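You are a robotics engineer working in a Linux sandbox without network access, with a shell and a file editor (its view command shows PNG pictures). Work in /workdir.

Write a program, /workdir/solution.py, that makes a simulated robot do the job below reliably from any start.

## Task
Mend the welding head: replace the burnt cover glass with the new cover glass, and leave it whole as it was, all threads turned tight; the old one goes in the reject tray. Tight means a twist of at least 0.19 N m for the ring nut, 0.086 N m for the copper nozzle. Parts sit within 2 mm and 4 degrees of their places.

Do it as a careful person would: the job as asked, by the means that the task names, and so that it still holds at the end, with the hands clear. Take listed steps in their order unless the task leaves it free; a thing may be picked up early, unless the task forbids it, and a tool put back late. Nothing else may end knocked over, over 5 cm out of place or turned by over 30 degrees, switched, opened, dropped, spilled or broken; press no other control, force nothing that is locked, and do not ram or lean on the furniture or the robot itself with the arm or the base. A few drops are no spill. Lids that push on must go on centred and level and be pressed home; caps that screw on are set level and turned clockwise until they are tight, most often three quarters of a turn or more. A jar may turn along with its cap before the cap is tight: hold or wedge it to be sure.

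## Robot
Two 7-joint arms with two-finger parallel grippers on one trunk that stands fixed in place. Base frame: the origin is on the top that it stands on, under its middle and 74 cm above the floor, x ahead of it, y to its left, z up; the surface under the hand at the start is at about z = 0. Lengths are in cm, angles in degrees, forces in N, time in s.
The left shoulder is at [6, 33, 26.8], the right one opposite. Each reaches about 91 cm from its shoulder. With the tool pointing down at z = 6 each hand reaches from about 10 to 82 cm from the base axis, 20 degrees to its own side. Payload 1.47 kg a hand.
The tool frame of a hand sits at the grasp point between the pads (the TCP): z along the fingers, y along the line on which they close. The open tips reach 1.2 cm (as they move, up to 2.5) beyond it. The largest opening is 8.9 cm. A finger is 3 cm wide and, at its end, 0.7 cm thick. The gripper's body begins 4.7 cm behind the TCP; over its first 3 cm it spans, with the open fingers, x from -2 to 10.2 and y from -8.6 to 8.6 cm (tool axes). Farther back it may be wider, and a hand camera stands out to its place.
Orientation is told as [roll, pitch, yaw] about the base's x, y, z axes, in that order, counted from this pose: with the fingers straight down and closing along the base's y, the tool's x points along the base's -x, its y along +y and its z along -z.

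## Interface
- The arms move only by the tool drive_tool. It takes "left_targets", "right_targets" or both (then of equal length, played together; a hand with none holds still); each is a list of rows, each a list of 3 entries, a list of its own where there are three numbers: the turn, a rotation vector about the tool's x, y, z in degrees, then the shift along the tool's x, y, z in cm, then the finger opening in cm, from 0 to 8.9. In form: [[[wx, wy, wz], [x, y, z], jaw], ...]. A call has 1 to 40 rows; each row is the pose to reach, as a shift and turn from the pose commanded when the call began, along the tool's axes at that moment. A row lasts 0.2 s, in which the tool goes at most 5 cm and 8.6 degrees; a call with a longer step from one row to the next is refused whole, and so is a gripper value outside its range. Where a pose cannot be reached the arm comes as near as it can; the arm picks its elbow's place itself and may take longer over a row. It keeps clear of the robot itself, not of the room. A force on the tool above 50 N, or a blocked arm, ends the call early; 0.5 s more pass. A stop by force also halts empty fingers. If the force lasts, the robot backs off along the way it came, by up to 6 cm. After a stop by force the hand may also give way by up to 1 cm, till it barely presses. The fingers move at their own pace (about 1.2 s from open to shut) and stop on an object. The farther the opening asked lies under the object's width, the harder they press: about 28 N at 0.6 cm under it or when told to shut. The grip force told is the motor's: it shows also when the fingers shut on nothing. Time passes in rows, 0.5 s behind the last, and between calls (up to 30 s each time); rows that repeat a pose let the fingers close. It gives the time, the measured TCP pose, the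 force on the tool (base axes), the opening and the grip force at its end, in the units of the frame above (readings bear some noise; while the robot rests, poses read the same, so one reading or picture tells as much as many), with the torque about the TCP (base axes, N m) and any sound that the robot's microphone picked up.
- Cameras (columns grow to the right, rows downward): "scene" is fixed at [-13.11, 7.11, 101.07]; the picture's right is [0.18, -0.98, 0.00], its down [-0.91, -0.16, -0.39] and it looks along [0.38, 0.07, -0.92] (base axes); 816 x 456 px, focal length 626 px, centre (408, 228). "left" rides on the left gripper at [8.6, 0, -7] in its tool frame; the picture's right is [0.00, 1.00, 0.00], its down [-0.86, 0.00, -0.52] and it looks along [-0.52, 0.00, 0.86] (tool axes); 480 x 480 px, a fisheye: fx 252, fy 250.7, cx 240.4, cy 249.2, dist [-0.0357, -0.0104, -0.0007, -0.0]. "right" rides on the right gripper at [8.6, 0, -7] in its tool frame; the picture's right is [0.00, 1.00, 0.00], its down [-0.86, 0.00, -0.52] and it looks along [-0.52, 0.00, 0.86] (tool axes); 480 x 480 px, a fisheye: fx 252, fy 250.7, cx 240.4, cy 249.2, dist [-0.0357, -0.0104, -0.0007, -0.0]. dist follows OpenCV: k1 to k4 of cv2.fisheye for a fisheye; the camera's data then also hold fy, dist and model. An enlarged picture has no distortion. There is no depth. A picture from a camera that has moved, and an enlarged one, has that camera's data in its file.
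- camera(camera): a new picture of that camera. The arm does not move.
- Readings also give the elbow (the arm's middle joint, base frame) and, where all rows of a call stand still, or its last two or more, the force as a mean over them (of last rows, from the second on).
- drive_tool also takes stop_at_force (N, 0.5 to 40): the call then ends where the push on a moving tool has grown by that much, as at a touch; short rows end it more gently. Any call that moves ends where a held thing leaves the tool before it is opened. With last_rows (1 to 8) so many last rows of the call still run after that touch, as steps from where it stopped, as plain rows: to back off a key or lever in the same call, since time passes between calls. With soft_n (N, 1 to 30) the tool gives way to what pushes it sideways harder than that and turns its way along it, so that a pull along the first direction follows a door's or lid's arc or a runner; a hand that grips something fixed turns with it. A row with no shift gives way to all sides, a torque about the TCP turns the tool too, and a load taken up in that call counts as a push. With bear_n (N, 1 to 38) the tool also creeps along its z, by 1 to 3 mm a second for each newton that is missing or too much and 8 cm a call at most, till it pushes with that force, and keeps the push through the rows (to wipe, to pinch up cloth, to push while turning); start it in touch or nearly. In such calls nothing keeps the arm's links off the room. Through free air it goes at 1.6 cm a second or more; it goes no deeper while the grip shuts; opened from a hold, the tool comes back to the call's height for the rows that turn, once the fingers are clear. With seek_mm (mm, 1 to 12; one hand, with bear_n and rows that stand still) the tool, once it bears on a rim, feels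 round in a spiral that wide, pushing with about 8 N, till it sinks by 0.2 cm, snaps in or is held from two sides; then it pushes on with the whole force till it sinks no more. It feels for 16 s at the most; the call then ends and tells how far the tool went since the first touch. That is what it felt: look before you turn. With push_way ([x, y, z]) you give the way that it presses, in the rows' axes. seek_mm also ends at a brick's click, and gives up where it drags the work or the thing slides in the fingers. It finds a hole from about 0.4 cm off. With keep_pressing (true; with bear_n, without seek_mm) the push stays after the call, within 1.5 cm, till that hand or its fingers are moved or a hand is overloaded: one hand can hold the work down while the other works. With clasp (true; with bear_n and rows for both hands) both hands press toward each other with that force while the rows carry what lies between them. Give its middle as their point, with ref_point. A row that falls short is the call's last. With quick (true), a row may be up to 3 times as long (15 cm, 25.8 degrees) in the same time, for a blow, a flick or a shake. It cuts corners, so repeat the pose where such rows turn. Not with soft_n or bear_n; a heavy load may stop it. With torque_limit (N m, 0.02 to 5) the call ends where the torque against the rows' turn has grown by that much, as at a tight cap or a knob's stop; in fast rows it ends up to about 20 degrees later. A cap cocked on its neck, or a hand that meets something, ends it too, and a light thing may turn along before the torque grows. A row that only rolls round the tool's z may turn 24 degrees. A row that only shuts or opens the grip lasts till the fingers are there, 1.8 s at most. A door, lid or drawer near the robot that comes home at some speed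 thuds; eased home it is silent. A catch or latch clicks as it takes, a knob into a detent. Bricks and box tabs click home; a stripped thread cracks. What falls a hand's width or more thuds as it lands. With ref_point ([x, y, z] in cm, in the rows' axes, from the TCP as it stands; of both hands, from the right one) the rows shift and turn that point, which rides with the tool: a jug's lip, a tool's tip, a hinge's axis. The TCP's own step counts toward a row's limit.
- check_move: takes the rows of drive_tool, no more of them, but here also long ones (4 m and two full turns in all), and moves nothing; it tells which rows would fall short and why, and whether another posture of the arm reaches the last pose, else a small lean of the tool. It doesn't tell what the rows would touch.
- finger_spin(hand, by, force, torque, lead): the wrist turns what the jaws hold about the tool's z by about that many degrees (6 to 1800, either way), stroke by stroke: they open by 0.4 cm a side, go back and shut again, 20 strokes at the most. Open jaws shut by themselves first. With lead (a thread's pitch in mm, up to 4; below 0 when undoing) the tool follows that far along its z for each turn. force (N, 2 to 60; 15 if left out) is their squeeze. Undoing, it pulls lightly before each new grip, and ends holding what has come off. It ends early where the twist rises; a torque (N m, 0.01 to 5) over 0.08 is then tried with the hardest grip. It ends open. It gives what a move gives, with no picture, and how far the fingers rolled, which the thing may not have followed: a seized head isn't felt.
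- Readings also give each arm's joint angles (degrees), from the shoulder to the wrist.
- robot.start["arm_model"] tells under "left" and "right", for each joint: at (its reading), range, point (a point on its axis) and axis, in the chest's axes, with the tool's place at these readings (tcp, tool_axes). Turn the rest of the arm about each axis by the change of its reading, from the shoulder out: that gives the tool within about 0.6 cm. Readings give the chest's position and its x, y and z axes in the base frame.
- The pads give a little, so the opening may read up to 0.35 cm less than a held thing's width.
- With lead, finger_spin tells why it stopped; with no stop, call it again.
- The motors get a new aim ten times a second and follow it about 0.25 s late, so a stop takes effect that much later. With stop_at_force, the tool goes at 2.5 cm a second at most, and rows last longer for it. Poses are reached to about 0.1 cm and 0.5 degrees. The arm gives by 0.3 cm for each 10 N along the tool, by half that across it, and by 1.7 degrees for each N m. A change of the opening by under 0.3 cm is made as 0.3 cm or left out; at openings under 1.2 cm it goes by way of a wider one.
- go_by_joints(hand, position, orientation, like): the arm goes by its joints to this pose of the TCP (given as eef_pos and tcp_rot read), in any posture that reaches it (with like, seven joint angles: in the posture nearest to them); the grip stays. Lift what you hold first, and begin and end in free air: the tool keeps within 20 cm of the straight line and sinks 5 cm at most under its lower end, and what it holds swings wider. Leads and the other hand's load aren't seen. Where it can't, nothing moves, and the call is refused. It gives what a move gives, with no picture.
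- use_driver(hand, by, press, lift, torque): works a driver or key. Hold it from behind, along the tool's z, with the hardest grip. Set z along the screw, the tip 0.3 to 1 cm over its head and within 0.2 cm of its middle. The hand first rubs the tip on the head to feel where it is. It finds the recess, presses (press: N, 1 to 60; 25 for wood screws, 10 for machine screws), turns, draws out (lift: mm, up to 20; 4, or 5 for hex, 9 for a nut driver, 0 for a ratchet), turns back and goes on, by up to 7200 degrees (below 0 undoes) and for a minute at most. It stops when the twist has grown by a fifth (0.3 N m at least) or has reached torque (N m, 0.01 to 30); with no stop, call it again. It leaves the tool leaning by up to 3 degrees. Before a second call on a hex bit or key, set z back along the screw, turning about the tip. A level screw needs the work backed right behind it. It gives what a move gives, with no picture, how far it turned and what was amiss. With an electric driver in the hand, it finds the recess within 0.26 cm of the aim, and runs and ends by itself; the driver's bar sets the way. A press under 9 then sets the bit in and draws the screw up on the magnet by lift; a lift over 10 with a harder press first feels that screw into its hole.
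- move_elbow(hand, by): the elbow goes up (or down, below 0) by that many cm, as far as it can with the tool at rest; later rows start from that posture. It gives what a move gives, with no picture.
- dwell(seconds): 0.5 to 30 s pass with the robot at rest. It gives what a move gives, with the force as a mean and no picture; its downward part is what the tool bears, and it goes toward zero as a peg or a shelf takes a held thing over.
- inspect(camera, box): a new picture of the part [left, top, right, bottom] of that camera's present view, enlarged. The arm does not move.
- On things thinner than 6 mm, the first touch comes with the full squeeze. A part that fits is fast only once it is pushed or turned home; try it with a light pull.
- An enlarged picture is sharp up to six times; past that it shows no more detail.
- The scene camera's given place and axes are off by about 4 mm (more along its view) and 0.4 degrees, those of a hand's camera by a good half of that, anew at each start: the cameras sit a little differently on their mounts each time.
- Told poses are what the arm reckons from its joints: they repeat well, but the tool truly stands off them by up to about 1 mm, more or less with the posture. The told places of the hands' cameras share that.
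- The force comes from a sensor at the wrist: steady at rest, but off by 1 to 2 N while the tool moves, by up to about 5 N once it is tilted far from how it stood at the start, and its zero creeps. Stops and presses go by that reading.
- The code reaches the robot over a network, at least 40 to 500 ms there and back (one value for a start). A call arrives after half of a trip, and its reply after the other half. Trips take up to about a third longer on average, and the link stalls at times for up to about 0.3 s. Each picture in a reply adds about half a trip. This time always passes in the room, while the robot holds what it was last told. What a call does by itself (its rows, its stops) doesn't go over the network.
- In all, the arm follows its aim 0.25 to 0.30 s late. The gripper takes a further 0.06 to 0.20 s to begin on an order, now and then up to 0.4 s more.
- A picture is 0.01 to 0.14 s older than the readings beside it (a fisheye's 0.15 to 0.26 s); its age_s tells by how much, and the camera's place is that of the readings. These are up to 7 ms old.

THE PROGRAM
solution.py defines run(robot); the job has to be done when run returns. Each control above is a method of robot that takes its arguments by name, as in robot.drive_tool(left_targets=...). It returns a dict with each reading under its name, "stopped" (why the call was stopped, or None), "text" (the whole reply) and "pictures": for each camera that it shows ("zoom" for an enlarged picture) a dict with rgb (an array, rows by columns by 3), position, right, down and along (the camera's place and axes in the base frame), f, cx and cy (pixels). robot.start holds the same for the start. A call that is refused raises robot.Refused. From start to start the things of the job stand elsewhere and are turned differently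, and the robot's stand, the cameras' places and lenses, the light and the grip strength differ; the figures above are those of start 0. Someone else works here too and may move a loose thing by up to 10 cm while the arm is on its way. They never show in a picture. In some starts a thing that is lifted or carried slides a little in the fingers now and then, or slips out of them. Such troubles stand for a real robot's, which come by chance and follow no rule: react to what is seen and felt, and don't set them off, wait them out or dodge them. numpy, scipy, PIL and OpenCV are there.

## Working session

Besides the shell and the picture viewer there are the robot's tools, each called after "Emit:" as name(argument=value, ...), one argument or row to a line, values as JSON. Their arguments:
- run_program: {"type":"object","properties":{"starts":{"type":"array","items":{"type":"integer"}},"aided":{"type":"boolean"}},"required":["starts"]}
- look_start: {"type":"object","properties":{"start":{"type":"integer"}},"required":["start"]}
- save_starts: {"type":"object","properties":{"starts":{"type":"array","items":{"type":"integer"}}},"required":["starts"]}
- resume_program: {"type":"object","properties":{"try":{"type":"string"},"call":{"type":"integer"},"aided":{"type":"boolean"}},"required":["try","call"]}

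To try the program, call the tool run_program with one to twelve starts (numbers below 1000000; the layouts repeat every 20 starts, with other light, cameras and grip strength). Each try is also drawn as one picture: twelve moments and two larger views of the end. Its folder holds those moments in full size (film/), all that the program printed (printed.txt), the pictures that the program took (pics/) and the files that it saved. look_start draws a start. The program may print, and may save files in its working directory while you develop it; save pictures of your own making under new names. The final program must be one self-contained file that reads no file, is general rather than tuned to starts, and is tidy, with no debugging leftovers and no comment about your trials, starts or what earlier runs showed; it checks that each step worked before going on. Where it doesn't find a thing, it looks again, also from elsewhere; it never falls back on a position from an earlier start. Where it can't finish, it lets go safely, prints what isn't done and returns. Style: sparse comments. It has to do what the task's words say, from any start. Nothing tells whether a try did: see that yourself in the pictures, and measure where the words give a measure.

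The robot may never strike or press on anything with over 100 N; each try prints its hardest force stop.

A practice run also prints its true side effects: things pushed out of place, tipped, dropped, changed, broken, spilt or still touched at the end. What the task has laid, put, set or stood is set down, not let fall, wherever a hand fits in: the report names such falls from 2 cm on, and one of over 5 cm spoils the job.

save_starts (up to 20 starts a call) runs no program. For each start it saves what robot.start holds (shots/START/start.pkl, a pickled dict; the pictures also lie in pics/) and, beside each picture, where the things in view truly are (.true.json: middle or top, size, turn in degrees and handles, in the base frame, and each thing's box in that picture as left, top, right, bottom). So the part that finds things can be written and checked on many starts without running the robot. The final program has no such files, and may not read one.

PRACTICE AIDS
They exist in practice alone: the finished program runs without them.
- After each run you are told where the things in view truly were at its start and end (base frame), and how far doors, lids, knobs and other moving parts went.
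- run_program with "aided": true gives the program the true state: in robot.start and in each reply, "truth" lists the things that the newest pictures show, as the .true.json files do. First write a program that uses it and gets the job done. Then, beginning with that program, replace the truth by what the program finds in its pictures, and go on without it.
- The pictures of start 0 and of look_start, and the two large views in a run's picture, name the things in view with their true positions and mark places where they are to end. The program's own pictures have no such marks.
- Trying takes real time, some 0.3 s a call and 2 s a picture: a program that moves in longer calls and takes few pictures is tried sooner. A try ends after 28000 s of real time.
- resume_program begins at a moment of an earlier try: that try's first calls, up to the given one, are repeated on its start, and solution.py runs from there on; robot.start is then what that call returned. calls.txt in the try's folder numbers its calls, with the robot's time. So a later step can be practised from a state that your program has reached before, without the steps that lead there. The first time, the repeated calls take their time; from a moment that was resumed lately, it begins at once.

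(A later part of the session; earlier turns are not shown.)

```bash
cd /workdir; wc -l dev/main.py; cat dev/main.py | sed -n 1,520p
```

```text
1102 dev/main.py
"""Replace the cover glass of the welding head.

The ring nut is undone and lifted off together with the cone, shield and nozzle, so the
nozzle's thread stays shut. Lengths are in cm, angles in degrees, forces in N.
"""
from collections import namedtuple
from contextlib import suppress
from itertools import product

import cv2
import numpy as np
from scipy import ndimage
from scipy.optimize import least_squares
from scipy.spatial.transform import Rotation

UP = np.array([0.0, 0.0, 1.0])
DOWN = np.diag([-1.0, 1.0, -1.0])
SHOULDER = {"left": np.array([6.0, 33.0]), "right": np.array([6.0, -33.0])}


class Trouble(Exception):
    """The job cannot go on."""


class Mishap(Trouble):
    """A step went wrong and may be tried again."""


class OutOfReach(Trouble):
    """The arm finds no way to a place."""


def unit(v):
    return v / np.maximum(np.linalg.norm(v, axis=-1, keepdims=True), 1e-9)


def at(xy, z):
    return np.array([xy[0], xy[1], z], float)


def turn(rotvec):
    return Rotation.from_rotvec(rotvec, degrees=True).as_matrix()


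def bearing(v):
    return float(np.degrees(np.arctan2(v[1], v[0])))


def heading(angle):
    return np.array([np.cos(np.radians(angle)), np.sin(np.radians(angle)), 0.0])


def apart(a, b):
    return float(np.hypot(a[0] - b[0], a[1] - b[1]))


ROUND = np.array([heading(angle) for angle in range(0, 360, 5)])
WAYS = ROUND[::2, :2].T


# ---------------------------------------------------------------- parts

class Part(namedtuple("Part", "name rims spigot height width grip stand home colour")):
    """A round part. Its rims (radius, z), its height and the TCP's grip height count from its foot,
    which is at the height stand on a flat top and at the height home in the head."""

    def points(self, foot, lean=(0, 0, 0), whole=False):
        rims = self.rims + ((self.spigot, -self.stand),) * (whole and self.spigot > 0)
        return foot + np.concatenate([ROUND * radius + UP * z for radius, z in rims]) @ turn(lean).T


SEAT = 6.9
# The nose is seen by its nozzle and gripped by its ring nut.
NOSE = Part("nose", ((1.11, 0), (1.11, 0.8), (0.39, 2.97)), 0, 3.0, 5.1, -0.5, 6.6, 14.3,
            lambda blue, red, yellow: (red > 0.13) & (yellow < 0.42))
GLASS = Part("new glass", ((1.475, 0), (1.475, 1.6)), 0, 1.6, 3.0, 3.42, 0.0, SEAT,
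             lambda blue, red, yellow: blue > 0.36)
BURNT = Part("burnt glass", ((1.475, 0), (1.475, 1.6)), 0, 1.6, 3.0, 3.42, 0.0, SEAT,
             lambda blue, red, yellow: (blue < -0.16) & (red > 0.04) & (red < 0.22) & (yellow < 0.33))
GAS = Part("gas ring", ((1.5, 0), (1.5, 0.9), (1.4, 1.0)), 1.03, 1.0, 3.0, 2.6, 0.6, 8.5,
           lambda blue, red, yellow: (blue < -0.08) & (red < 0.24) & (yellow > 0.11))
SEAL = Part("seal ring", ((1.51, 0), (1.51, 0.78), (1.36, 0.9)), 0.7, 0.9, 3.0, 2.6, 0.6, 9.5,
            lambda blue, red, yellow: red > 0.25)

NOSE_SAG = 1.33
NUT_WAIST = -3.6
NUT_GRIP = 12.9
NUT_JAW = 5.8
NUT_PITCH = 0.15
NUT_THREAD = 1080
NUT_LOOSE = NUT_GRIP + NUT_PITCH * NUT_THREAD / 360
NUT_TWIST = 0.31
FLOORS = TABLE, TRAY_FLOOR, PLATE, BODY = 0.0, 0.4, 0.8, 5.7
TIP, FINGER = 2.5, 1.5
PITCHES = -22, 68


# ---------------------------------------------------------------- arms

class Pose(namedtuple("Pose", "p yaw lean")):
    """A TCP pose: place, unwrapped yaw, and a lean (rotation vector) away from pointing down."""

    def __new__(cls, p, yaw, lean=(0, 0, 0)):
        return super().__new__(cls, np.array(p, float), float(yaw), np.array(lean, float))

    @property
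    def axes(self):
        return turn(self.lean) @ turn(UP * self.yaw) @ DOWN

    def shifted(self, by):
        return Pose(self.p + by, self.yaw, self.lean)

    def at_height(self, z):
        return Pose(at(self.p, z), self.yaw, self.lean)

    def toward(self, other, t):
        return Pose(*(a + (b - a) * t for a, b in zip(self, other)))


def pitched(point, yaw, pitch):
    """A pose turned about the closing line, with the fingers toward the camera's side."""
    return Pose(point, yaw, pitch * heading(yaw + 90))


def path(poses, step, swing, roll):
    """Poses in between, at most step cm and swing degrees apart (roll degrees on the spot)."""
    track = []
    for a, b in zip(poses, poses[1:]):
        shift, lean = np.linalg.norm(b.p - a.p), np.linalg.norm(b.lean - a.lean)
        angle = (abs(b.yaw - a.yaw) + lean) / (roll if shift + lean < 1e-6 else swing)
        count = int(np.ceil(max(shift / step, angle) - 1e-6))
        track += [a.toward(b, (i + 1) / count) for i in range(count)]
    return track or [poses[-1]]


class Arm:
    def __init__(self, robot, side):
        self.robot, self.side = robot, side
        self.read(robot.start)
        self.aim = self.measured(0.0)
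        self.jaw = min(self.opening, 8.9)

    def read(self, reply):
        self.pos = np.array(reply[self.side + "_eef_pos"], float)
        self.axes = Rotation.from_euler("xyz", reply[self.side + "_tcp_rot"], degrees=True).as_matrix() @ DOWN
        self.force = np.array(reply[self.side + "_force"], float)
        self.twist = float(reply[self.side + "_ft_torque"][2])
        self.opening = float(reply[self.side + "_opening"])

    def measured(self, near_yaw):
        normal = np.cross(-UP, self.axes[:, 2])
        lean = unit(normal) * np.degrees(np.arctan2(np.linalg.norm(normal), -self.axes[2, 2]))
        yaw = bearing((turn(-lean) @ self.axes @ DOWN)[:, 0])
        return Pose(self.pos, near_yaw + (yaw - near_yaw + 180) % 360 - 180, lean)

    def rows(self, track):
        back, rows = self.aim.axes.T, []
        for pose in track:
            spin = Rotation.from_matrix(back @ pose.axes).as_rotvec(degrees=True)
            if abs(pose.yaw - self.aim.yaw) > 175:
                spin = UP * (self.aim.yaw - pose.yaw)
            rows.append([spin.tolist(), (back @ (pose.p - self.aim.p)).tolist(), float(self.jaw)])
        return {self.side + "_targets": rows}

    def play(self, track, **options):
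        """Drive through the poses, one a row; False if the arm stopped or fell short."""
        while track:
            count = next((i for i, pose in enumerate(track) if i == 40 or abs(pose.yaw - self.aim.yaw) > 175), None)
            part, track = track[:count], track[count:] if count else []
            start, end = self.aim, part[-1]
            reply = self.robot.drive_tool(**self.rows(part), **options)
            self.read(reply)
            if reply["stopped"] and "row's line" in reply["stopped"] and end.yaw == start.yaw:
                way = unit(end.p - start.p)
                self.aim = start.shifted(way * ((self.pos - start.p) @ way))
                return False
            if reply["stopped"] or "out of reach" in reply["text"]:
                self.aim = self.measured((start.yaw + end.yaw) / 2)
                return False
            seen = self.measured(end.yaw)
            self.aim = seen if abs(seen.yaw - end.yaw) > 1.2 else end
        return True

    def move(self, *poses, step=4.0, rest=0, **options):
        return self.play(path([self.aim, *poses], step, 8.0, 22.6) + [poses[-1]] * rest, **options)

    def true_up(self, goal):
        """Rows count from the robot's own aim, which can drift from ours: correct for that in free air."""
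        for _ in range(2):
            seen = self.measured(goal.yaw)
            if apart(seen.p, goal.p) > 0.1 or abs(seen.p[2] - goal.p[2]) > 0.15 or abs(seen.yaw - goal.yaw) > 0.7 \
                    or np.linalg.norm(seen.lean - goal.lean) > 0.6:
                self.aim = self.aim.toward(seen, 0.8)
                self.move(goal, rest=1)

    def seek(self, width):
        """Feel round for the hole that the load bears beside, and push it in."""
        self.read(self.robot.drive_tool(**self.rows([self.aim] * 2), bear_n=10, seek_mm=width))
        self.aim = self.measured(self.aim.yaw)

    def set_jaw(self, opening):
        if opening != self.jaw:
            self.jaw = opening
            self.play([self.aim])

    def reaches(self, *poses):
        track = path([self.aim, *poses], 8.0, 30.0, 30.0)
        return len(track) <= 40 and "fall short" not in self.robot.check_move(**self.rows(track))["text"]

    def park(self):
        """Swing the left arm round its shoulder and turn its bulky joints away from the work."""
        centre = SHOULDER[self.side]
        for _ in range(3):
            first, radius = bearing(self.aim.p[:2] - centre), apart(self.aim.p, centre)
            angles = np.linspace(first, 140, int(abs(140 - first) / 10) + 2)
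            reaches = np.interp(angles, [max(first, 60), 140], [radius, 42])
            swung = self.move(*(Pose(at(centre, 42) + reach * heading(angle), 0) for angle, reach in zip(angles, reaches)))
            with suppress(self.robot.Refused):
                self.read(self.robot.go_by_joints(hand=self.side, position=self.pos.tolist(), orientation=[0, 0, 0],
                                                  like=[-180, -9, 40, 94, 0, 94, 35]))
                self.aim = self.measured(0.0)
            if swung:
                return


# ---------------------------------------------------------------- pictures

Patch = namedtuple("Patch", "middle outline length area")
Match = namedtuple("Match", "foot lean misfit outline")


class Camera:
    """A picture's camera, corrected by mount: a shift and a turn in its own axes."""

    def __init__(self, picture, mount):
        axes = np.column_stack([picture[key] for key in ("right", "down", "along")])
        self.eye = picture["position"] + axes @ mount[:3]
        self.axes = axes @ turn(mount[3:])
        self.focal = np.array([picture["f"], picture.get("fy", picture["f"])])
        self.centre = np.array([picture["cx"], picture["cy"]])
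        self.dist = picture.get("dist")

    def bend(self, angle):
        if self.dist is None:
            return np.tan(np.minimum(angle, 1.5))
        return angle * np.polyval([*self.dist[::-1], 1.0], np.minimum(angle, 1.5) ** 2)

    def project(self, points):
        local = (points - self.eye) @ self.axes
        angle = np.arctan2(np.linalg.norm(local[..., :2], axis=-1), local[..., 2])
        return self.centre + self.focal * unit(local[..., :2]) * self.bend(angle)[..., None]

    def on_level(self, pixels, z):
        flat = (pixels - self.centre) / self.focal
        angles = np.linspace(0, 1.5, 1500)
        angle = np.interp(np.linalg.norm(flat, axis=-1), self.bend(angles), angles)[..., None]
        rays = np.concatenate([unit(flat) * np.sin(angle), np.cos(angle)], -1) @ self.axes.T
        return self.eye + rays * ((z - self.eye[2]) / np.minimum(rays[..., 2:], -1e-3))

    def pixel_size(self, point):
        return np.linalg.norm(point - self.eye) / self.focal[0]

    def gaps(self, points, outline):
        """How far the points' outline stands out from the given one, in cm, all round."""
        return ((self.project(points) @ WAYS).max(0) - outline) * self.pixel_size(points.mean(0))


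class View(Camera):
    def __init__(self, picture, mount, balance):
        super().__init__(picture, mount)
        self.picture = picture
        self.rgb = cv2.GaussianBlur(picture["rgb"].astype(np.float32), (0, 0), 0.8) * balance
        r, g, b = self.rgb.transpose(2, 0, 1)
        self.tints = (b - r) / (b + r + 10), (r - g) / (r + g + 10), (g - b) / (g + b + 10)

    def sample(self, image, points):
        pixels = self.project(points)
        return ndimage.map_coordinates(image.astype(np.float32), [pixels[..., 1], pixels[..., 0]], order=1)

    def bare(self, points):
        """How far each point looks like bare table, from 0 to 1."""
        return self.sample((self.tints[0] > 0.05) & (self.tints[0] < 0.24) & (self.rgb[..., 2] > 60), points)

    def patches(self, part, z, gain=None):
        """The patches of the part's colour and of about its size, taken to be at the height z.

        A gain above 1 takes in paler shades as well.
        """
        for most in [gain] if gain else [1] if self.dist is None else [1, 1.3, 1.7]:
            mask = np.any([part.colour(*(g * tint for tint in self.tints)) for g in {1, most ** 0.5, most}], 0).astype(np.uint8)
            if self.dist is None:
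                mask = cv2.morphologyEx(mask, cv2.MORPH_OPEN, np.ones((5, 5), np.uint8))
            for border in cv2.findContours(mask, cv2.RETR_EXTERNAL, cv2.CHAIN_APPROX_NONE)[0]:
                if len(border) > 16:
                    pixels = border[:, 0].astype(float)
                    middle = self.on_level((pixels.min(0) + pixels.max(0)) / 2, z)
                    size = self.pixel_size(middle)
                    length = np.ptp(pixels @ WAYS, axis=0).max() * size
                    if 1.4 < length < 7:
                        yield Patch(middle, (pixels @ WAYS).max(0) + 0.5, length, cv2.contourArea(border) * size ** 2)

    def patch_at(self, part, spot, gain):
        solid = [patch for patch in self.patches(part, spot[2], gain) if patch.area > 1.5]
        return min(solid, key=lambda patch: apart(patch.middle, spot), default=None)

    def matches(self, part, z, spread=(5, 5, 0, 0, 0), near=None):
        """Fit the standing part to each patch of its colour, best first. spread frees x, y, z and two leans."""
        found = []
        for middle, outline, *_ in self.patches(part, z + part.height / 2):
            start = at(middle if near is None else near, z)
            # Only the far side counts where the wall is too dark to tell or is sunk in the seat.
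            far = unit(self.project(start + UP) - self.project(start)) @ WAYS > -0.2
            ways = far if part is BURNT or z == SEAT else slice(None)

            def pose(u):
                return start + (u * spread)[:3], at((u * spread)[3:], 0)

            def gaps(u):
                return self.gaps(part.points(*pose(u)), outline)[ways]

            def strain(u):
                gap = gaps(u)
                return np.r_[gap / (1 + (gap / 0.03) ** 2) ** 0.25, 0.03 * u]

            u = least_squares(strain, np.zeros(5), max_nfev=40).x
            found.append(Match(*pose(u), np.percentile(abs(gaps(u)), 75), outline))
        return sorted(found, key=lambda match: match.misfit)

    def shows_shield(self, foot):
        """Whether the colourless spatter shield lies round this nozzle."""
        plain = (abs(self.tints[0] + 0.02) < 0.1) & (abs(self.tints[1]) < 0.06)
        return self.sample(plain, foot + 1.8 * ROUND).mean() > 0.45


def fit_anyhow(part, views, spot, floor):
    """Fit a part that may lie any way up to its outlines in several views; gives misfit, foot and axis."""
    fits = [(np.inf, np.inf, spot, UP)]
    for gain in (1, 2, 4) if part is BURNT else (1, 1.4):
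        patches = [view.patch_at(part, spot, gain) for view in views]
        for lean in [(0, 0, 0), (180, 0, 0), *(90 * ROUND[::9])] if all(patches) else []:
            shape, axis = part.points(0, lean, whole=True), turn(lean) @ UP

            def gaps(u):
                points = u[:3] + shape @ turn(30 * u[3:]).T
                above = points[:, 2].min() - floor
                return np.concatenate([view.gaps(points, patch.outline) for view, patch in zip(views, patches)]
                                      + [0.02 * u[3:], [min(above, 0.4 * np.tanh(above) * (part is not NOSE))] * 6])

            start = np.r_[patches[-1].middle - axis * part.height / 2, 0, 0, 0]
            fit = least_squares(gaps, start, loss="soft_l1", f_scale=0.05, max_nfev=20)
            fits.append((fit.cost, np.percentile(abs(fit.fun), 75), fit.x[:3], turn(30 * fit.x[3:]) @ axis))
    return min(fits, key=lambda fit: fit[0])[1:]


class Eye:
    """The camera on the working hand."""

    def __init__(self, robot, arm):
        self.robot, self.arm = robot, arm
        self.first = robot.start["pictures"][arm.side]
        self.first_pos, self.first_axes = arm.pos, arm.axes
        self.mount = np.zeros(6)
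        palm = np.median(self.first["rgb"][430:460, 180:300].reshape(-1, 3), axis=0) + 1
        self.balance = (palm[1] / palm).astype(np.float32)

    def wide(self):
        return View(self.robot.camera(camera=self.arm.side)["pictures"][self.arm.side], self.mount, self.balance)

    def close(self, point, radius=3.5):
        lens = Camera(self.first, self.mount)
        point = self.first_pos + self.first_axes @ self.arm.axes.T @ (point - self.arm.pos)
        half = min(radius / lens.pixel_size(point), 230)
        middle = np.clip(lens.project(point), half, 479 - half)
        reply = self.robot.inspect(camera=self.arm.side, box=[int(v) for v in (*(middle - half), *(middle + half))])
        return View(reply["pictures"]["zoom"], self.mount, self.balance)

    def calibrate(self, part, sightings):
        """Fit the camera's mount and the place of a fixed part to its outlines; gives that place."""
        foot = sightings[0][1].foot
        spread = np.array([0.2, 0.2, 0.3, 0.25, 0.25, 0.25])

        def gaps(u):
            points = part.points(foot + at(u[6:], 0))
            return np.concatenate([Camera(view.picture, u[:6] * spread).gaps(points, match.outline)
                                   for view, match in sightings] + [0.12 * u[:6]])

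        u = least_squares(gaps, np.zeros(8)).x
        self.mount = u[:6] * spread
        return foot + at(u[6:], 0)


# ---------------------------------------------------------------- bench

def grid(xs, ys, z):
    return np.stack(np.meshgrid(xs, ys, [float(z)], indexing="ij"), -1)[:, :, 0]


def column(centre, radius, top):
    return at(centre, top) + np.concatenate([ROUND[::3] * radius, ROUND[::9] * radius / 2])


def block(centre, xs, ys, top):
    return at(centre, 0) + grid(*(np.linspace(a, b, int((b - a) / 1.2) + 2) for a, b in (xs, ys)), top).reshape(-1, 3)


class Bench:
    """What stands about, as points that carry the height of the thing's top."""

    GRID = grid(np.arange(-5, 70), np.arange(-40, 55), 0)

    def __init__(self):
        self.head = self.tray = self.tray_axes = None
        self.places = {}
        self.things = {
            "mast": np.concatenate([column((0, 0), 5, 5), block((0, 0), (-12, 7.4), (-3.2, 3.2), 10.6)]
                                   + [column((x, 0), 1.9, 100) for x in (0, -3, -6)]),
            "arms": np.concatenate([column(centre, 6.5, 40) for centre in SHOULDER.values()])}

    def add_part(self, part, foot, axis=UP):
        self.places[part] = foot
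        ends = [foot + axis * along for along in (-part.stand, (part.height - part.stand) / 2, part.height)]
        bulge = part.width / 2 * np.hypot(*axis[:2])
        self.things[part.name] = np.concatenate([column(end, part.width / 2, end[2] + bulge) for end in ends[2 * (bulge < 0.3):]])

    def add_head(self, nozzle):
        self.head = nozzle
        for part in (BURNT, GAS, SEAL, NOSE):
            self.add_part(part, at(nozzle, part.home))
        self.things["head"] = np.concatenate([
            block(nozzle, (-5.6, 9.7), (-7.4, 7.4), PLATE), block(nozzle, (-4.2, 4.6), (-4.9, 4.9), BODY),
            block(nozzle, (4.6, 12), (-1.8, 1.8), 4.9), block(nozzle, (-2, 2), (-6.5, -4.9), 3.6),
            column(nozzle, 2.1, 8.5)])
        self.things["wall"] = grid([nozzle[0] + 42], np.arange(-60, 60, 3), 100).reshape(-1, 3)

    def add_leaflet(self, view):
        """The leaflet is pale, stands beyond the head and leans back from its front edge."""
        light = view.rgb[..., 1]
        pale = (abs(view.tints[0] + 0.02) < 0.06) & (light > 0.9 * np.median(light[view.tints[0] > 0.08]))
        mask = (view.sample(pale, self.GRID) > 0.5) & (self.GRID[..., 0] > self.things["head"][:, 0].max() - 2)
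        mask = ndimage.binary_opening(ndimage.binary_closing(mask, np.ones((3, 3))), np.ones((2, 7)))
        depth = np.cumsum(np.maximum.accumulate(mask, axis=0), axis=0)
        points = (self.GRID + np.minimum(2 * depth, 27)[..., None] * UP)[::2, ::2].reshape(-1, 3)
        self.things["leaflet"] = points[points[:, 2] > 0]

    def add_tray(self, view):
        """Fit the tray's rectangle over yellow and off the bare table; False if it is not in view."""
        points = grid(np.arange(-10, 65, 0.4), np.arange(-45, 50, 0.4), 2.0)
        score = view.sample((view.tints[2] > 0.2) & (view.tints[1] < 0.2), points) - view.bare(points)
        around, fits = grid(*[np.linspace(-7.2, 7.2, 37)] * 2, 0), []
        for angle in range(0, 180, 6):
            inside = (abs(around @ turn(UP * angle)) <= (5.6, 4.6, 0)).all(-1)
            cover = cv2.filter2D(score, -1, inside / inside.sum())
            fits.append((cover.max(), angle, cover.argmax()))
        cover, angle, index = max(fits)
        if cover < 0.55:
            return False
        self.tray, self.tray_axes = at(points.reshape(-1, 3)[index], TRAY_FLOOR), turn(UP * angle)
        rim = block((0, 0), (-5.6, 5.6), (-4.6, 4.6), 2.5)
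        self.things["tray"] = rim[(abs(rim[:, :2]) > (5.5, 4.5)).any(1)] @ self.tray_axes.T + at(self.tray, 0)
        return True

    def floor(self, point):
        """The height of the top under this point."""
        x, y, _ = point - self.head
        if -4.2 < x < 4.6 and abs(y) < 4.9:
            return BODY
        if -5.6 < x < 9.7 and abs(y) < 7.4:
            return PLATE
        in_tray = self.tray is not None and (abs((point - self.tray) @ self.tray_axes)[:2] < (5.6, 4.6)).all()
        return TRAY_FLOOR if in_tray else TABLE

    def skyline(self):
        """The height over which the hand is clear of the work."""
        return max(10.6, self.places[NOSE][2] + NOSE.height) if NOSE.name in self.things else 10.6

    def on_leaflet(self, point):
        return bool((np.hypot(*(self.things["leaflet"] - point).T[:2]) < 1.5).any())

    def clearance(self, pose, jaw, hang, spare=0.0):
        """The gap round the hand, leaving out what is within spare of its axis."""
        tops = np.concatenate(list(self.things.values()))
        levels = (0, 3, 7, 12, 18) if np.linalg.norm(pose.lean) > 12 else (18,)
        points = np.concatenate([np.minimum(tops, (np.inf, np.inf, pose.p[2] + level)) for level in levels])
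        x, y, z = ((points - pose.p) @ pose.axes @ DOWN).T
        side = jaw / 2
        boxes = [(0, side, side, -hang), (0, FINGER, side + 0.8, -TIP), (0, FINGER, side + 1.6, -1),
                 (0, 1.9, side + 4.2, 1.8), (0, 3.8, 6.5, 4.7), (4, 3, 2.5, 11), (-6.3, 4.3, 2.5, 4.7), (-5, 2, 1.5, 1.5)]
        gaps = np.min([np.max([abs(x - middle) - long, abs(y) - wide, bottom - z, z - 34], axis=0)
                       for middle, long, wide, bottom in boxes], axis=0)
        return gaps[np.hypot(x, y) >= spare].min()

    def free_spots(self, view):
        """Places on the bare table with room for the hand, best first."""
        room = ndimage.distance_transform_edt(view.bare(self.GRID) > 0.5)
        spots = []
        for spot, free in zip(self.GRID[::2, ::2].reshape(-1, 3), room[::2, ::2].ravel()):
            if free >= 4 and 14 < spot[0] < 48 and -30 < spot[1] < self.head[1] and apart(spot, SHOULDER["right"]) > 21:
                crowding = sum(max(0, (5 if name in ("head", "tray") else 12) - np.hypot(*(points - spot).T[:2]).min()) ** 2
                               for name, points in self.things.items() if len(points))
                spots.append((crowding + 4 * max(0, 6 - free) + apart(spot, self.head) + 0.5 * spot[1], spot))
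        return [spot for _, spot in sorted(spots, key=lambda entry: entry[0])]


# ---------------------------------------------------------------- the job

class Repair:
    LOOKOUTS = [(25, 0, 36), (28, -16, 36), (27, 16, 36), (38, -6, 38), (20, -8, 26)]
    HUBS = [(x, y) for x in (17, 22, 28) for y in (-16, -6, 4, 14)]

    def __init__(self, robot):
        self.robot = robot
        self.arm = Arm(robot, "right")
        self.eye = Eye(robot, self.arm)
        self.bench = Bench()
        self.overview = self.stroke = None
        self.held, self.fallen = (), set()
        self.engaged = NUT_THREAD

    # ---- getting about
```

```bash
cd /workdir; cat dev/main.py | sed -n 520,1100p
```

```text
    @property
    def hang(self):
        """How far the fingertips or their load reach below the TCP."""
        return TIP if not self.held else 7.6 if NOSE in self.held else 3.5

    def plan(self, goal, *then):
        """A clear route to the goal from which the arm also reaches the poses after it."""
        start = self.arm.aim
        rise, drop = (pose.at_height(max(self.bench.skyline() + self.hang + 1.8, pose.p[2])) for pose in (start, goal))
        routes = [[goal]]
        if apart(start.p, goal.p) > 2 or abs(start.yaw - goal.yaw) > 5:
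            hubs = [at(hub, max(rise.p[2], drop.p[2])) for hub in self.HUBS]
            routes += [[rise, drop, goal]] + [[rise, Pose(hub, start.yaw), Pose(hub, goal.yaw), drop, goal] for hub in hubs]

        def cost(route):
            track = path([start, *route], 2.5, 20, 20)
            gaps = [self.bench.clearance(pose, self.arm.opening, self.hang if self.held else 0) for pose in track]
            return len(track) + sum(30 * max(0, 1.5 - gap) + max(0, 3 - gap) for gap in gaps)

        return next((route for route in sorted(routes, key=cost)[:4] if self.arm.reaches(*route, *then)), None)

    def travel(self, goal, *then):
        route = self.plan(goal, *then)
        arrived = route is not None and self.arm.move(*route, rest=1)
        self.check_grip()
        if arrived:
            self.arm.true_up(goal)
        return arrived

    def yaws(self, point, step=15):
        """The yaws that the wrist allows over the point."""
        outward = bearing(point[:2] - SHOULDER["right"])
        return [yaw for yaw in range(-300, 120, step) if outward - 350 < yaw < outward - 10]

    def hover(self, point, low, high, shun=()):
        """Go over the point, turned so that the hand fits when it comes down to the height low."""
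        def cost(yaw):
            gap = self.bench.clearance(Pose(at(point, low), yaw), self.arm.opening + 0.8, 0, spare=2.8)
            habit = 250 * sum(abs(yaw - other) < 50 for other in shun) - 20 * (abs(yaw - self.arm.aim.yaw) < 5)
            return 400 * max(0, 0.8 - gap) + 60 * max(0, 2 - gap) + abs(yaw) + habit

        yaws = sorted(self.yaws(point), key=cost)[:10]
        inward = heading(bearing(point[:2] - SHOULDER["right"]) + 90)
        # Close to the shoulder, the arm only gets down with its fingers leaning inward.
        for lean in (0, 5, 10) if apart(point, SHOULDER["right"]) < 21 else (0,):
            for yaw in yaws:
                poses = (Pose(at(point, z), yaw, lean * inward) for z in np.arange(high, 30))
                pose = next((pose for pose in poses if self.bench.clearance(pose, self.arm.opening, 0) > 0.5), None)
                if pose and self.travel(pose, pose.at_height(low - 0.5)):
                    return
        raise OutOfReach(f"the hand cannot get to {np.round(point[:2])}")

    def over(self, point, z):
        """The hand as it is turned now, with its pads over the point."""
        aim = self.arm.aim
        return Pose(at(point - 2.2 * aim.axes[:, 2], z), aim.yaw, aim.lean)

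    def rise(self, z):
        self.arm.move(self.arm.aim.at_height(max(z, self.arm.aim.p[2])), step=2.5, rest=1)

    # ---- finding things

    def views(self):
        """Wide pictures, from where the hand is and then from other places."""
        yield self.eye.wide()
        for lookout in self.LOOKOUTS:
            if self.travel(Pose(lookout, 0)):
                yield self.eye.wide()

    def look_over(self):
        self.travel(Pose(self.LOOKOUTS[0], 0))
        self.overview = self.eye.wide()

    def is_bare(self, spot):
        return self.eye.wide().bare(np.concatenate([spot + ROUND * radius for radius in (1, 2, 3)])).mean() > 0.9

    def standing(self, view, part):
        """Where a close view shows the part standing, in the head or on some top; None if it does not."""
        bench = self.bench
        found = [match for match in view.matches(part, part.home) if apart(match.foot, bench.head) < 1]
        for floor in FLOORS:
            for under in (0, GAS.height) if part is SEAL else (0,):
                found += [match for match in view.matches(part, floor + under + part.stand)
                          if bench.floor(match.foot) == floor and apart(match.foot, bench.head) > 2.5]
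        best = min(found, key=lambda match: match.misfit, default=None)
        return best.foot if best and best.misfit < 0.08 else None

    def traces(self, view, part):
        """Where a wide view shows something of the part's size and colour, however it lies; likeliest first."""
        bench = self.bench
        known = np.array([bench.head + (11, 0, -11)] + [place + UP * other.height / 2 for other, place in bench.places.items()
                                                       if other is not part and other.name in bench.things])
        spots = [patch.middle for floor in FLOORS for patch in view.patches(part, floor + (5.3 if part is NOSE else 1.1))
                 if 1.9 < patch.length < 4.6 and patch.area > 0.28 * patch.length ** 2
                 and abs(bench.floor(patch.middle) - floor) < 0.5]
        spots = [spot for spot in spots if apart(spot, (22, 0)) < 50 and not bench.on_leaflet(spot)
                 and all(apart(other, spot) > 1.6 for other in view.on_level(view.project(known), spot[2]))]
        return sorted(spots, key=lambda spot: apart(spot, bench.places.get(part, bench.head)))

    def examine(self, part, spot):
        """Look at the spot from several sides; gives the foot and axis of the part if it is there."""
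        views, feet, yaws = [], [], []
        while len(yaws) < (6 if views else 2):
            high = 21 if part is NOSE else spot[2] + 7.5
            self.hover(spot, high - 2, high, yaws)
            yaws.append(self.arm.aim.yaw)
            view = self.eye.close(spot, 4.5)
            foot, patch = self.standing(view, part), view.patch_at(part, spot, 1)
            if foot is not None:
                if any(np.linalg.norm(foot - other) < 0.18 for other in feet + [at(self.bench.head, part.home)]):
                    return foot, UP
                feet.append(foot)
            if patch:
                spot = patch.middle
                for other in views:
                    misfit, foot, axis = fit_anyhow(part, [other, view], spot, self.bench.floor(spot))
                    if misfit < 0.09:
                        return foot, axis
                views.append(view)

    def locate(self, part):
        """Search the bench for the part; gives its foot and its axis."""
        tried = []
        for view in self.views():
            for spot in self.traces(view, part)[:8]:
                if all(np.linalg.norm(spot - other) > 2 for other in tried):
                    tried.append(spot)
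                    with suppress(OutOfReach):
                        found = self.examine(part, spot)
                        if found:
                            self.bench.add_part(part, *found)
                            return found
        raise Trouble(f"the {part.name} is not to be found")

    def close_in(self, part):
        """Hover over the part and measure where its foot is, looking for it if it has gone."""
        def hover(place, shun=()):
            low = place[2] + part.grip - (GAS.height if part is SEAL and self.on_gas(place) else 0)
            self.hover(place, low, place[2] + part.height + (4.6 if part is NOSE else 6.5), shun)

        yaws = []
        while part not in self.fallen and len(yaws) < 2:
            place = self.bench.places[part]
            hover(place, yaws)
            foot = self.standing(self.eye.close(place + UP * part.height / 2), part)
            if foot is not None:
                self.bench.add_part(part, foot)
                if np.linalg.norm(foot - place) < 1.2:
                    return foot
            yaws.append(self.arm.aim.yaw)
        foot = self.stand_up(part)
        hover(foot)
        return foot

    def on_gas(self, seal):
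        under = GAS.home if apart(seal, self.bench.head) < 1.5 else self.bench.floor(seal) + GAS.stand
        return seal[2] > under + GAS.height / 2

    def find_tray(self):
        if not any(self.bench.add_tray(view) for view in self.views()):
            raise Trouble("the reject tray is not to be seen")

    def find_glass(self):
        for view in self.views():
            for spot in self.traces(view, GLASS):
                return self.bench.add_part(GLASS, at(spot, self.bench.floor(spot)))
        raise Trouble("the new glass is not to be seen")

    def find_head(self):
        for view in self.views():
            # The leaflet beyond the head has pictures of the nozzle.
            seen = [match.foot for match in view.matches(NOSE, NOSE.home)
                    if match.misfit < 0.22 and view.shows_shield(match.foot)]
            if seen:
                self.bench.add_head(min(seen, key=lambda foot: foot[0]))
                self.bench.add_leaflet(view)
                if self.sight_head():
                    return
        raise Trouble("the welding head is not to be seen")

    def sight_head(self):
        """See the nozzle from several sides, which also tells how the camera sits on the hand."""
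        head, seen = self.bench.head, []
        for height, yaw in ((27, -30), (21.5, -30), (21.5, 55), (27, 55), (24, 10), (24, -70)):
            if self.travel(Pose(at(head + (0.5, -2.5, 0), height), yaw)):
                view = self.eye.close(head + UP * NOSE.height / 2)
                seen += [(view, match) for match in view.matches(NOSE, NOSE.home)[:1] if match.misfit < 0.08]
            if len(seen) == 3:
                self.bench.add_head(self.eye.calibrate(NOSE, seen))
                return True
        return False

    def survey(self):
        Arm(self.robot, "left").park()
        self.arm.move(Pose(at(self.LOOKOUTS[0], self.arm.aim.p[2]), 0), rest=1)
        self.find_head()
        self.look_over()
        self.find_tray()
        self.find_glass()

    # ---- the ring nut

    def nut_pose(self, yaw, z=NUT_GRIP):
        return Pose(at(self.bench.head, z), yaw)

    def find_stroke(self):
        """The widest run of yaws (first, middle, last) through which the open hand can turn round the nut."""
        stroke = (0, 0, 0)
        for middle in (0, -200, 55, -120):
            route = self.plan(self.nut_pose(middle, 21.5), self.nut_pose(middle))
            ends = [middle, middle]
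            for side, step, most in ((0, -11.25, 102), (1, 11.25, 57)) if route else ():
                while abs(ends[side] + step - middle) < most:
                    pose = self.nut_pose(ends[side] + step)
                    if self.bench.clearance(pose, NUT_JAW, 0, spare=2.8) < 0.5:
                        break
                    if not self.arm.reaches(*route, self.nut_pose(middle), pose):
                        break
                    ends[side] += step
            stroke = max(stroke, (ends[0], middle, ends[1]), key=np.ptp)
            if np.ptp(stroke) >= 78:
                break
        if np.ptp(stroke) < 20:
            raise Trouble("there is no room to turn the ring nut")
        return stroke

    def go_over_nut(self, z):
        self.stroke = self.stroke or self.find_stroke()
        if not self.travel(self.nut_pose(self.stroke[1], z), self.nut_pose(self.stroke[1])):
            raise Mishap("the hand did not get to the head")

    def nut_height(self):
        return NUT_LOOSE - NUT_PITCH * np.clip(self.engaged, 0, NUT_THREAD) / 360

    def regrip_nut(self, yaw):
        self.release(NUT_JAW)
        self.arm.true_up(self.nut_pose(self.arm.aim.yaw, self.arm.aim.p[2]))
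        self.arm.move(self.nut_pose(self.arm.aim.yaw, self.nut_height()), self.nut_pose(yaw, self.nut_height()))
        self.squeeze(NOSE)

    def screw(self, yaw, **options):
        """Turn the gripped nut to this yaw, following its thread; False if the turn was stopped."""
        start = self.arm.aim
        end = self.nut_pose(yaw, start.p[2] + NUT_PITCH * (yaw - start.yaw) / 360)
        count = max(1, int(np.ceil(abs(yaw - start.yaw) / 22.6)))
        free = self.arm.play([start.toward(end, (i + 1) / count) for i in range(count)], **options)
        self.engaged -= self.arm.aim.yaw - start.yaw
        return free

    def undo_nut(self):
        """Unscrew the ring nut and lift the nose off by it."""
        self.arm.set_jaw(NUT_JAW)
        self.go_over_nut(21.5)
        first, middle, last = self.stroke
        self.arm.move(self.nut_pose(middle, 17.5), step=2.5)
        if not self.arm.move(self.nut_pose(middle, self.nut_height()), step=0.5, stop_at_force=8):
            raise Mishap("the hand met something on its way to the ring nut")
        while self.engaged > -NUT_THREAD:
            self.regrip_nut(first)
            if not self.screw(last) and self.arm.aim.yaw < first + 10:
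                raise Mishap("the ring nut does not turn")
            if self.engaged < 0 and self.arm.move(self.arm.aim.shifted(UP * 0.8), step=0.1, stop_at_force=6):
                self.engaged = 0
                self.arm.move(self.nut_pose(middle, self.arm.aim.p[2]))
                return self.lift((NOSE,), 20.5)
        raise Trouble("the ring nut does not come off")

    def tighten_nut(self):
        first, middle, last = self.stroke
        self.held = ()
        while self.screw(first, torque_limit=0.15):
            if self.engaged > NUT_THREAD + 720:
                self.engaged = 0
                raise Mishap("the ring nut does not catch its thread")
            self.regrip_nut(last)
        if self.engaged < NUT_THREAD - 280:
            raise Mishap("the ring nut jams on its thread")
        self.engaged = NUT_THREAD
        self.release(NUT_JAW)
        zero = self.arm.twist
        self.regrip_nut(self.arm.aim.yaw + 22.5 * max(0, (last - self.arm.aim.yaw) // 22.5))
        most = 0.0
        for _ in range(60):
            if self.arm.aim.yaw - 3 < first:
                self.regrip_nut(last)
            self.screw(self.arm.aim.yaw - 3)
            most = max(most, self.arm.twist - zero)
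            if most > NUT_TWIST:
                break
        self.release(NUT_JAW)
        self.arm.move(self.nut_pose(middle))
        self.rise(21.5)
        if most < 0.22:
            raise Trouble("the ring nut does not get tight")

    # ---- carrying

    def holds(self):
        return self.arm.opening > self.arm.jaw + 0.2

    def lose(self, parts):
        self.fallen.update(parts)
        self.bench.places.update({part: at(self.arm.pos, 0) for part in parts})
        raise Mishap(f"the {parts[0].name} slipped out of the fingers")

    def check_grip(self):
        if self.held and not self.holds():
            self.lose(self.held)

    def squeeze(self, part, width=None):
        width = width or part.width
        self.arm.set_jaw(width - 0.65)
        if not width - 0.4 < self.arm.opening < width + 0.3:
            self.arm.set_jaw(width + 1.2)
            raise Mishap(f"the {part.name} is not between the fingers")

    def release(self, jaw=None):
        self.arm.set_jaw(jaw or self.held[0].width + 1.2)
        self.held = ()

    def lift(self, pile, z):
        self.held = pile
        for part in pile:
            self.bench.things.pop(part.name, None)
        self.rise(z)
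        self.check_grip()

    def pick(self, pile, foot):
        """Take the pile of parts from under the hovering hand."""
        base, high = pile[0], self.arm.aim.p[2]
        grip = self.over(self.bench.head if apart(foot, self.bench.head) < 0.22 else foot, foot[2] + base.grip)
        self.arm.move(grip.at_height(high), grip.at_height(min(high, grip.p[2] + 3.5)), step=2.5)
        if not self.arm.move(grip, step=0.5, stop_at_force=6):
            raise Mishap(f"the hand met something on its way to the {base.name}")
        self.squeeze(base)
        self.lift(pile, high)

    def in_hand(self):
        """How far the load has shifted in the fingers."""
        base, top = self.held[0], self.held[-1]
        under = sum(part.height for part in self.held[:-1])
        foot = self.arm.pos + UP * (under - base.grip - (NOSE_SAG if base is NOSE else 0))
        spread = (0.1, 0.1, 0.6) + ((0.7, 0.7) if base is NOSE else (3, 3))
        view = self.eye.close(foot + UP * top.height / 2)
        wall = foot - UP * under / 2 + base.width / 2 * ROUND[ROUND @ self.arm.axes[:, 0] > 0.75]
        if base is not top and view.sample(base.colour(*view.tints), wall).mean() < 0.15:
            self.held = (top,)
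            self.lose((base,))
        found = view.matches(top, foot[2], spread, foot)
        if not found or found[0].misfit > 0.08:
            return np.zeros(3)
        shift = found[0].foot - foot + under * (UP - turn(found[0].lean) @ UP)
        if np.linalg.norm(found[0].lean) > 5 or base is NOSE and np.hypot(*shift[:2]) > 0.3:
            raise Mishap(f"the {base.name} sits askew in the fingers")
        closing = self.arm.axes[:, 1]
        return shift * UP if base is NOSE else shift - closing * (shift @ closing)

    def touch_down(self, goal, depth):
        """Lower the load onto what is under it, at most depth below the goal; gives how far above that it bears."""
        self.arm.move(goal.at_height(self.arm.aim.p[2]), rest=1)
        if self.arm.move(goal.at_height(min(goal.p[2] + 1.3, self.arm.aim.p[2])), step=1.5, stop_at_force=6):
            self.arm.move(goal.shifted(-UP * depth), step=0.2, stop_at_force=4)
        self.check_grip()
        return self.arm.pos[2] - goal.p[2]

    def insert(self, z):
        """Put the load home in the head, with the TCP at the height z."""
        goal = self.over(self.bench.head, z).shifted(-self.in_hand())
        gap = self.touch_down(goal, 0.7)
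        if 0.3 < gap < 3:
            self.arm.seek(4)
            gap = self.arm.pos[2] - goal.p[2]
        # A glass that is in the mouth of its seat slides home as it is let go.
        if not -0.5 < gap < (0.75 if GLASS in self.held else 0.35):
            raise Mishap(f"the {self.held[0].name} does not go home")

    def leave(self, foot, within):
        """Let go of the pile that stands with its foot here, and see that it does."""
        pile = self.held
        self.release()
        for part in pile:
            self.bench.places[part] = foot
            foot = foot + UP * part.height
        self.confirm(pile[-1], within)

    def confirm(self, part, within):
        place = self.bench.places[part]
        self.rise(place[2] + part.height + 4.6)
        if np.linalg.norm(self.close_in(part) - place) > within:
            raise Mishap(f"the {part.name} is not where it was put")

    def set_down(self, foot):
        base = self.held[0]
        if self.touch_down(self.over(foot, foot[2] + base.grip), 1.2) > 1.0:
            raise Mishap(f"something is in the way of the {base.name}")
        self.leave(foot, 0.8)

    def lay_aside(self):
        base = self.held[0]
        for _ in range(3):
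            for _ in range(4):
                for spot in self.bench.free_spots(self.overview)[:1]:
                    with suppress(OutOfReach):
                        self.hover(spot, base.stand + base.grip, 21 if base is NOSE else 13)
                        if self.is_bare(spot):
                            return self.set_down(at(spot, base.stand))
                    self.bench.things[f"something at {spot}"] = column(spot, 2, 2.5)
            self.look_over()
        raise Trouble(f"there is no room to put the {base.name} down")

    def discard(self):
        for _ in range(4):
            tray = self.bench.tray
            self.hover(tray, TRAY_FLOOR + BURNT.grip, 15)
            self.find_tray()
            if apart(self.bench.tray, self.arm.pos) < 1.5:
                return self.set_down(self.bench.tray)
        raise Trouble("the reject tray does not stay in place")

    def fit(self):
        base = self.held[0]
        low = base.home + base.grip
        self.hover(self.bench.head, low, low + 3.2)
        self.insert(low)
        self.leave(at(self.bench.head, base.home), 0.22)

    def close_head(self):
        self.go_over_nut(20)
        self.insert(NUT_LOOSE)
        self.bench.add_part(NOSE, self.bench.head)
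        self.tighten_nut()
        self.confirm(NOSE, 0.3)

    # ---- fallen parts

    def holds_on(self, part, foot, axis):
        """Ways to grip a fallen part, best first: the pose, the width, and the swing and pitch to set it down with.

        A pitch of the hand stands it up or, if it is upside down, lays it on its side. Where that does not fit,
        it is only carried into the open. It is always laid with its top to the camera's side of the unswung hand.
        """
        middle = foot + axis * (NUT_WAIST if part is NOSE else part.height / 2)
        floor, holds = self.bench.floor(middle), []
        for yaw, pitch, top in product(self.yaws(middle, 5), (PITCHES[0], 0), (axis, -axis)[:2 - (part.stand > 0)]):
            axes = pitched(middle, yaw, pitch).axes
            across, tilt = top @ axes[:, 1], np.degrees(np.arctan2(-top @ heading(yaw), top[2]))
            if abs(across) < 0.12:
                width = part.width
                ends = [(abs(rest), 180 * (rest < 0), (pitch + tilt - rest + 180) % 360 - 180) for rest in (0, 90, -90, 180)]
            elif abs(across) > 0.97 and pitch == 0 and part is not NOSE:
                width, ends = part.height + part.stand, [(90, 90 * np.sign(across), 0)]
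            else:
                continue
            # The part sits toward the corner of the pads that is lowest when it has least room under it.
            aside = 0 if pitch == 0 else 0.5 if abs(top[2]) > 0.7 else -0.9
            corner = -TIP * axes[2, 2] + FINGER * abs(axes[2, 0])
            z = max(middle[2] + 1.3, floor + 0.15 + corner, (foot + axis * part.height)[2] - 4.3)
            side = middle - aside * axes[:, 0]
            pose = pitched(side + axes[:, 2] * (z - side[2]) / axes[2, 2], yaw, pitch)
            gap = min(self.bench.clearance(pose, width + 1.2, -TIP), 1.5)
            holds += [(rest + 300 * max(0, 0.2 - gap) - 10 * gap + 30 * abs(across), pose, width, swing, end)
                      for rest, swing, end in ends if PITCHES[0] - 4 < end < (30 if swing else PITCHES[1] + 4)]
        return [hold[1:] for hold in sorted(holds, key=lambda hold: hold[0])]

    def take_fallen(self, part, foot, axis):
        """Pick the part up; gives the swing and pitch to set it down with."""
        self.bench.things.pop(part.name)
        for pose, width, swing, pitch in self.holds_on(part, foot, axis)[:25]:
            high = pose.at_height(pose.p[2] + 7)
            self.arm.set_jaw(width + (2.6 if part is NOSE else 1.2))
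            if self.travel(high, pose):
                self.arm.move(pose.shifted(UP * 3), step=1.5, stop_at_force=6)
                if not self.arm.move(pose, step=0.2, stop_at_force=4):
                    self.arm.move(self.arm.aim.shifted(UP * 0.3), rest=1)
                self.squeeze(part, width)
                self.lift((part,), high.p[2])
                self.arm.move(Pose(high.p, high.yaw))
                return swing, pitch
        raise Trouble(f"the {part.name} lies out of reach")

    def set_down_turned(self, swing, pitch):
        """Set the load down where the hand has room to pitch both ways."""
        jaw = self.held[0].width + 1.2
        spots = self.bench.free_spots(self.overview)[::2] + [at(self.arm.pos, 0)]
        for spot, yaw in ((spot, yaw) for spot in spots for yaw in self.yaws(spot, 20)):
            turns = [pitched(at(spot, 3), yaw, angle) for angle in PITCHES]
            swung = min(self.yaws(spot, 5), key=lambda other: abs((other - yaw - swing + 180) % 360 - 180))
            goal = pitched(at(spot, 6 if NOSE in self.held else 4), swung, pitch)
            if all(self.bench.clearance(pose, jaw, self.hang) > 1.5 for pose in [*turns, goal]) \
                    and self.travel(Pose(at(spot, 14), swung), goal.at_height(14), goal.at_height(2.3), *turns):
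                self.touch_down(goal, goal.p[2] - 1.8)
                self.bench.places[self.held[0]] = spot
                self.release(self.arm.jaw + 1.85)
                self.rise(14)
                return self.arm.move(Pose(self.arm.aim.p, swung))
        raise Trouble(f"there is no room to turn the {self.held[0].name} over")

    def stand_up(self, part):
        """Find the part, wherever and however it lies, and get it to stand upright."""
        for _ in range(7):
            self.arm.set_jaw(part.width + 1.2)
            foot, axis = self.locate(part)
            if part.stand == 0 and axis[2] < 0:
                foot, axis = foot + axis * part.height, -axis
            if axis[2] > 0.99:
                self.bench.add_part(part, foot)
                self.fallen -= {GAS, SEAL} if part is SEAL and self.on_gas(foot) else {part}
                return foot
            self.fallen.add(part)
            self.look_over()
            try:
                self.set_down_turned(*self.take_fallen(part, foot, axis))
            except Mishap as mishap:
                print("Trying again:", mishap)
                self.back_off(part)
        raise Trouble(f"the {part.name} cannot be stood up")

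    # ---- the whole job

    def bring(self, pile, put):
        """Take the pile from wherever it stands and put it; start over if that goes wrong."""
        base, top = pile[0], pile[-1]
        for _ in range(6):
            try:
                if self.held:
                    self.lay_aside()
                self.arm.set_jaw(base.width + 1.2)
                foot = self.close_in(top)
                if base is NOSE and apart(foot, self.bench.head) < 1:
                    self.undo_nut()
                elif base is top or self.on_gas(foot):
                    self.pick(pile, foot - UP * sum(part.height for part in pile[:-1]))
                else:
                    if apart(foot, self.bench.head) < 4:
                        self.bring((top,), self.lay_aside)
                    for part in pile if put == self.fit else (base,):
                        self.bring((part,), put)
                    return
                return put()
            except Mishap as mishap:
                print("Trying again:", mishap)
                self.back_off(base)
        raise Trouble(f"the {base.name} could not be put in its place")

    def back_off(self, part):
        if not (self.held and self.holds()):
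            self.release(max(self.arm.jaw, part.width + 1.2))
        self.rise(self.bench.skyline() + self.hang + 1.8)

    def let_go(self):
        """Put down whatever is held, on a free spot if there is one, and draw clear."""
        try:
            if self.held:
                self.back_off(self.held[0])
            if self.held:
                self.lay_aside()
        except (Trouble, self.robot.Refused):
            if self.held:
                self.arm.move(self.arm.aim.at_height(2), step=0.3, stop_at_force=4)
        self.release(min(self.arm.opening + 1.2, 8.9))
        self.rise(30)

    def run(self):
        steps = [("find the head, the tray and the new glass", self.survey),
                 ("take the nose off", lambda: self.bring((NOSE,), self.lay_aside)),
                 ("take the rings out", lambda: self.bring((GAS, SEAL), self.lay_aside)),
                 ("put the burnt glass in the tray", lambda: self.bring((BURNT,), self.discard)),
                 ("fit the new glass", lambda: self.bring((GLASS,), self.fit)),
                 ("put the rings back", lambda: self.bring((GAS, SEAL), self.fit)),
                 ("screw the nose on tight", lambda: self.bring((NOSE,), self.close_head))]
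        for index, (_, step) in enumerate(steps):
            try:
                step()
            except (Trouble, self.robot.Refused) as trouble:
                print(f"Stopped: {trouble}. Not done: " + "; ".join(name for name, _ in steps[index:]))
                return self.let_go()
        self.rise(30)
        print("The cover glass is replaced and the ring nut is tight.")
```

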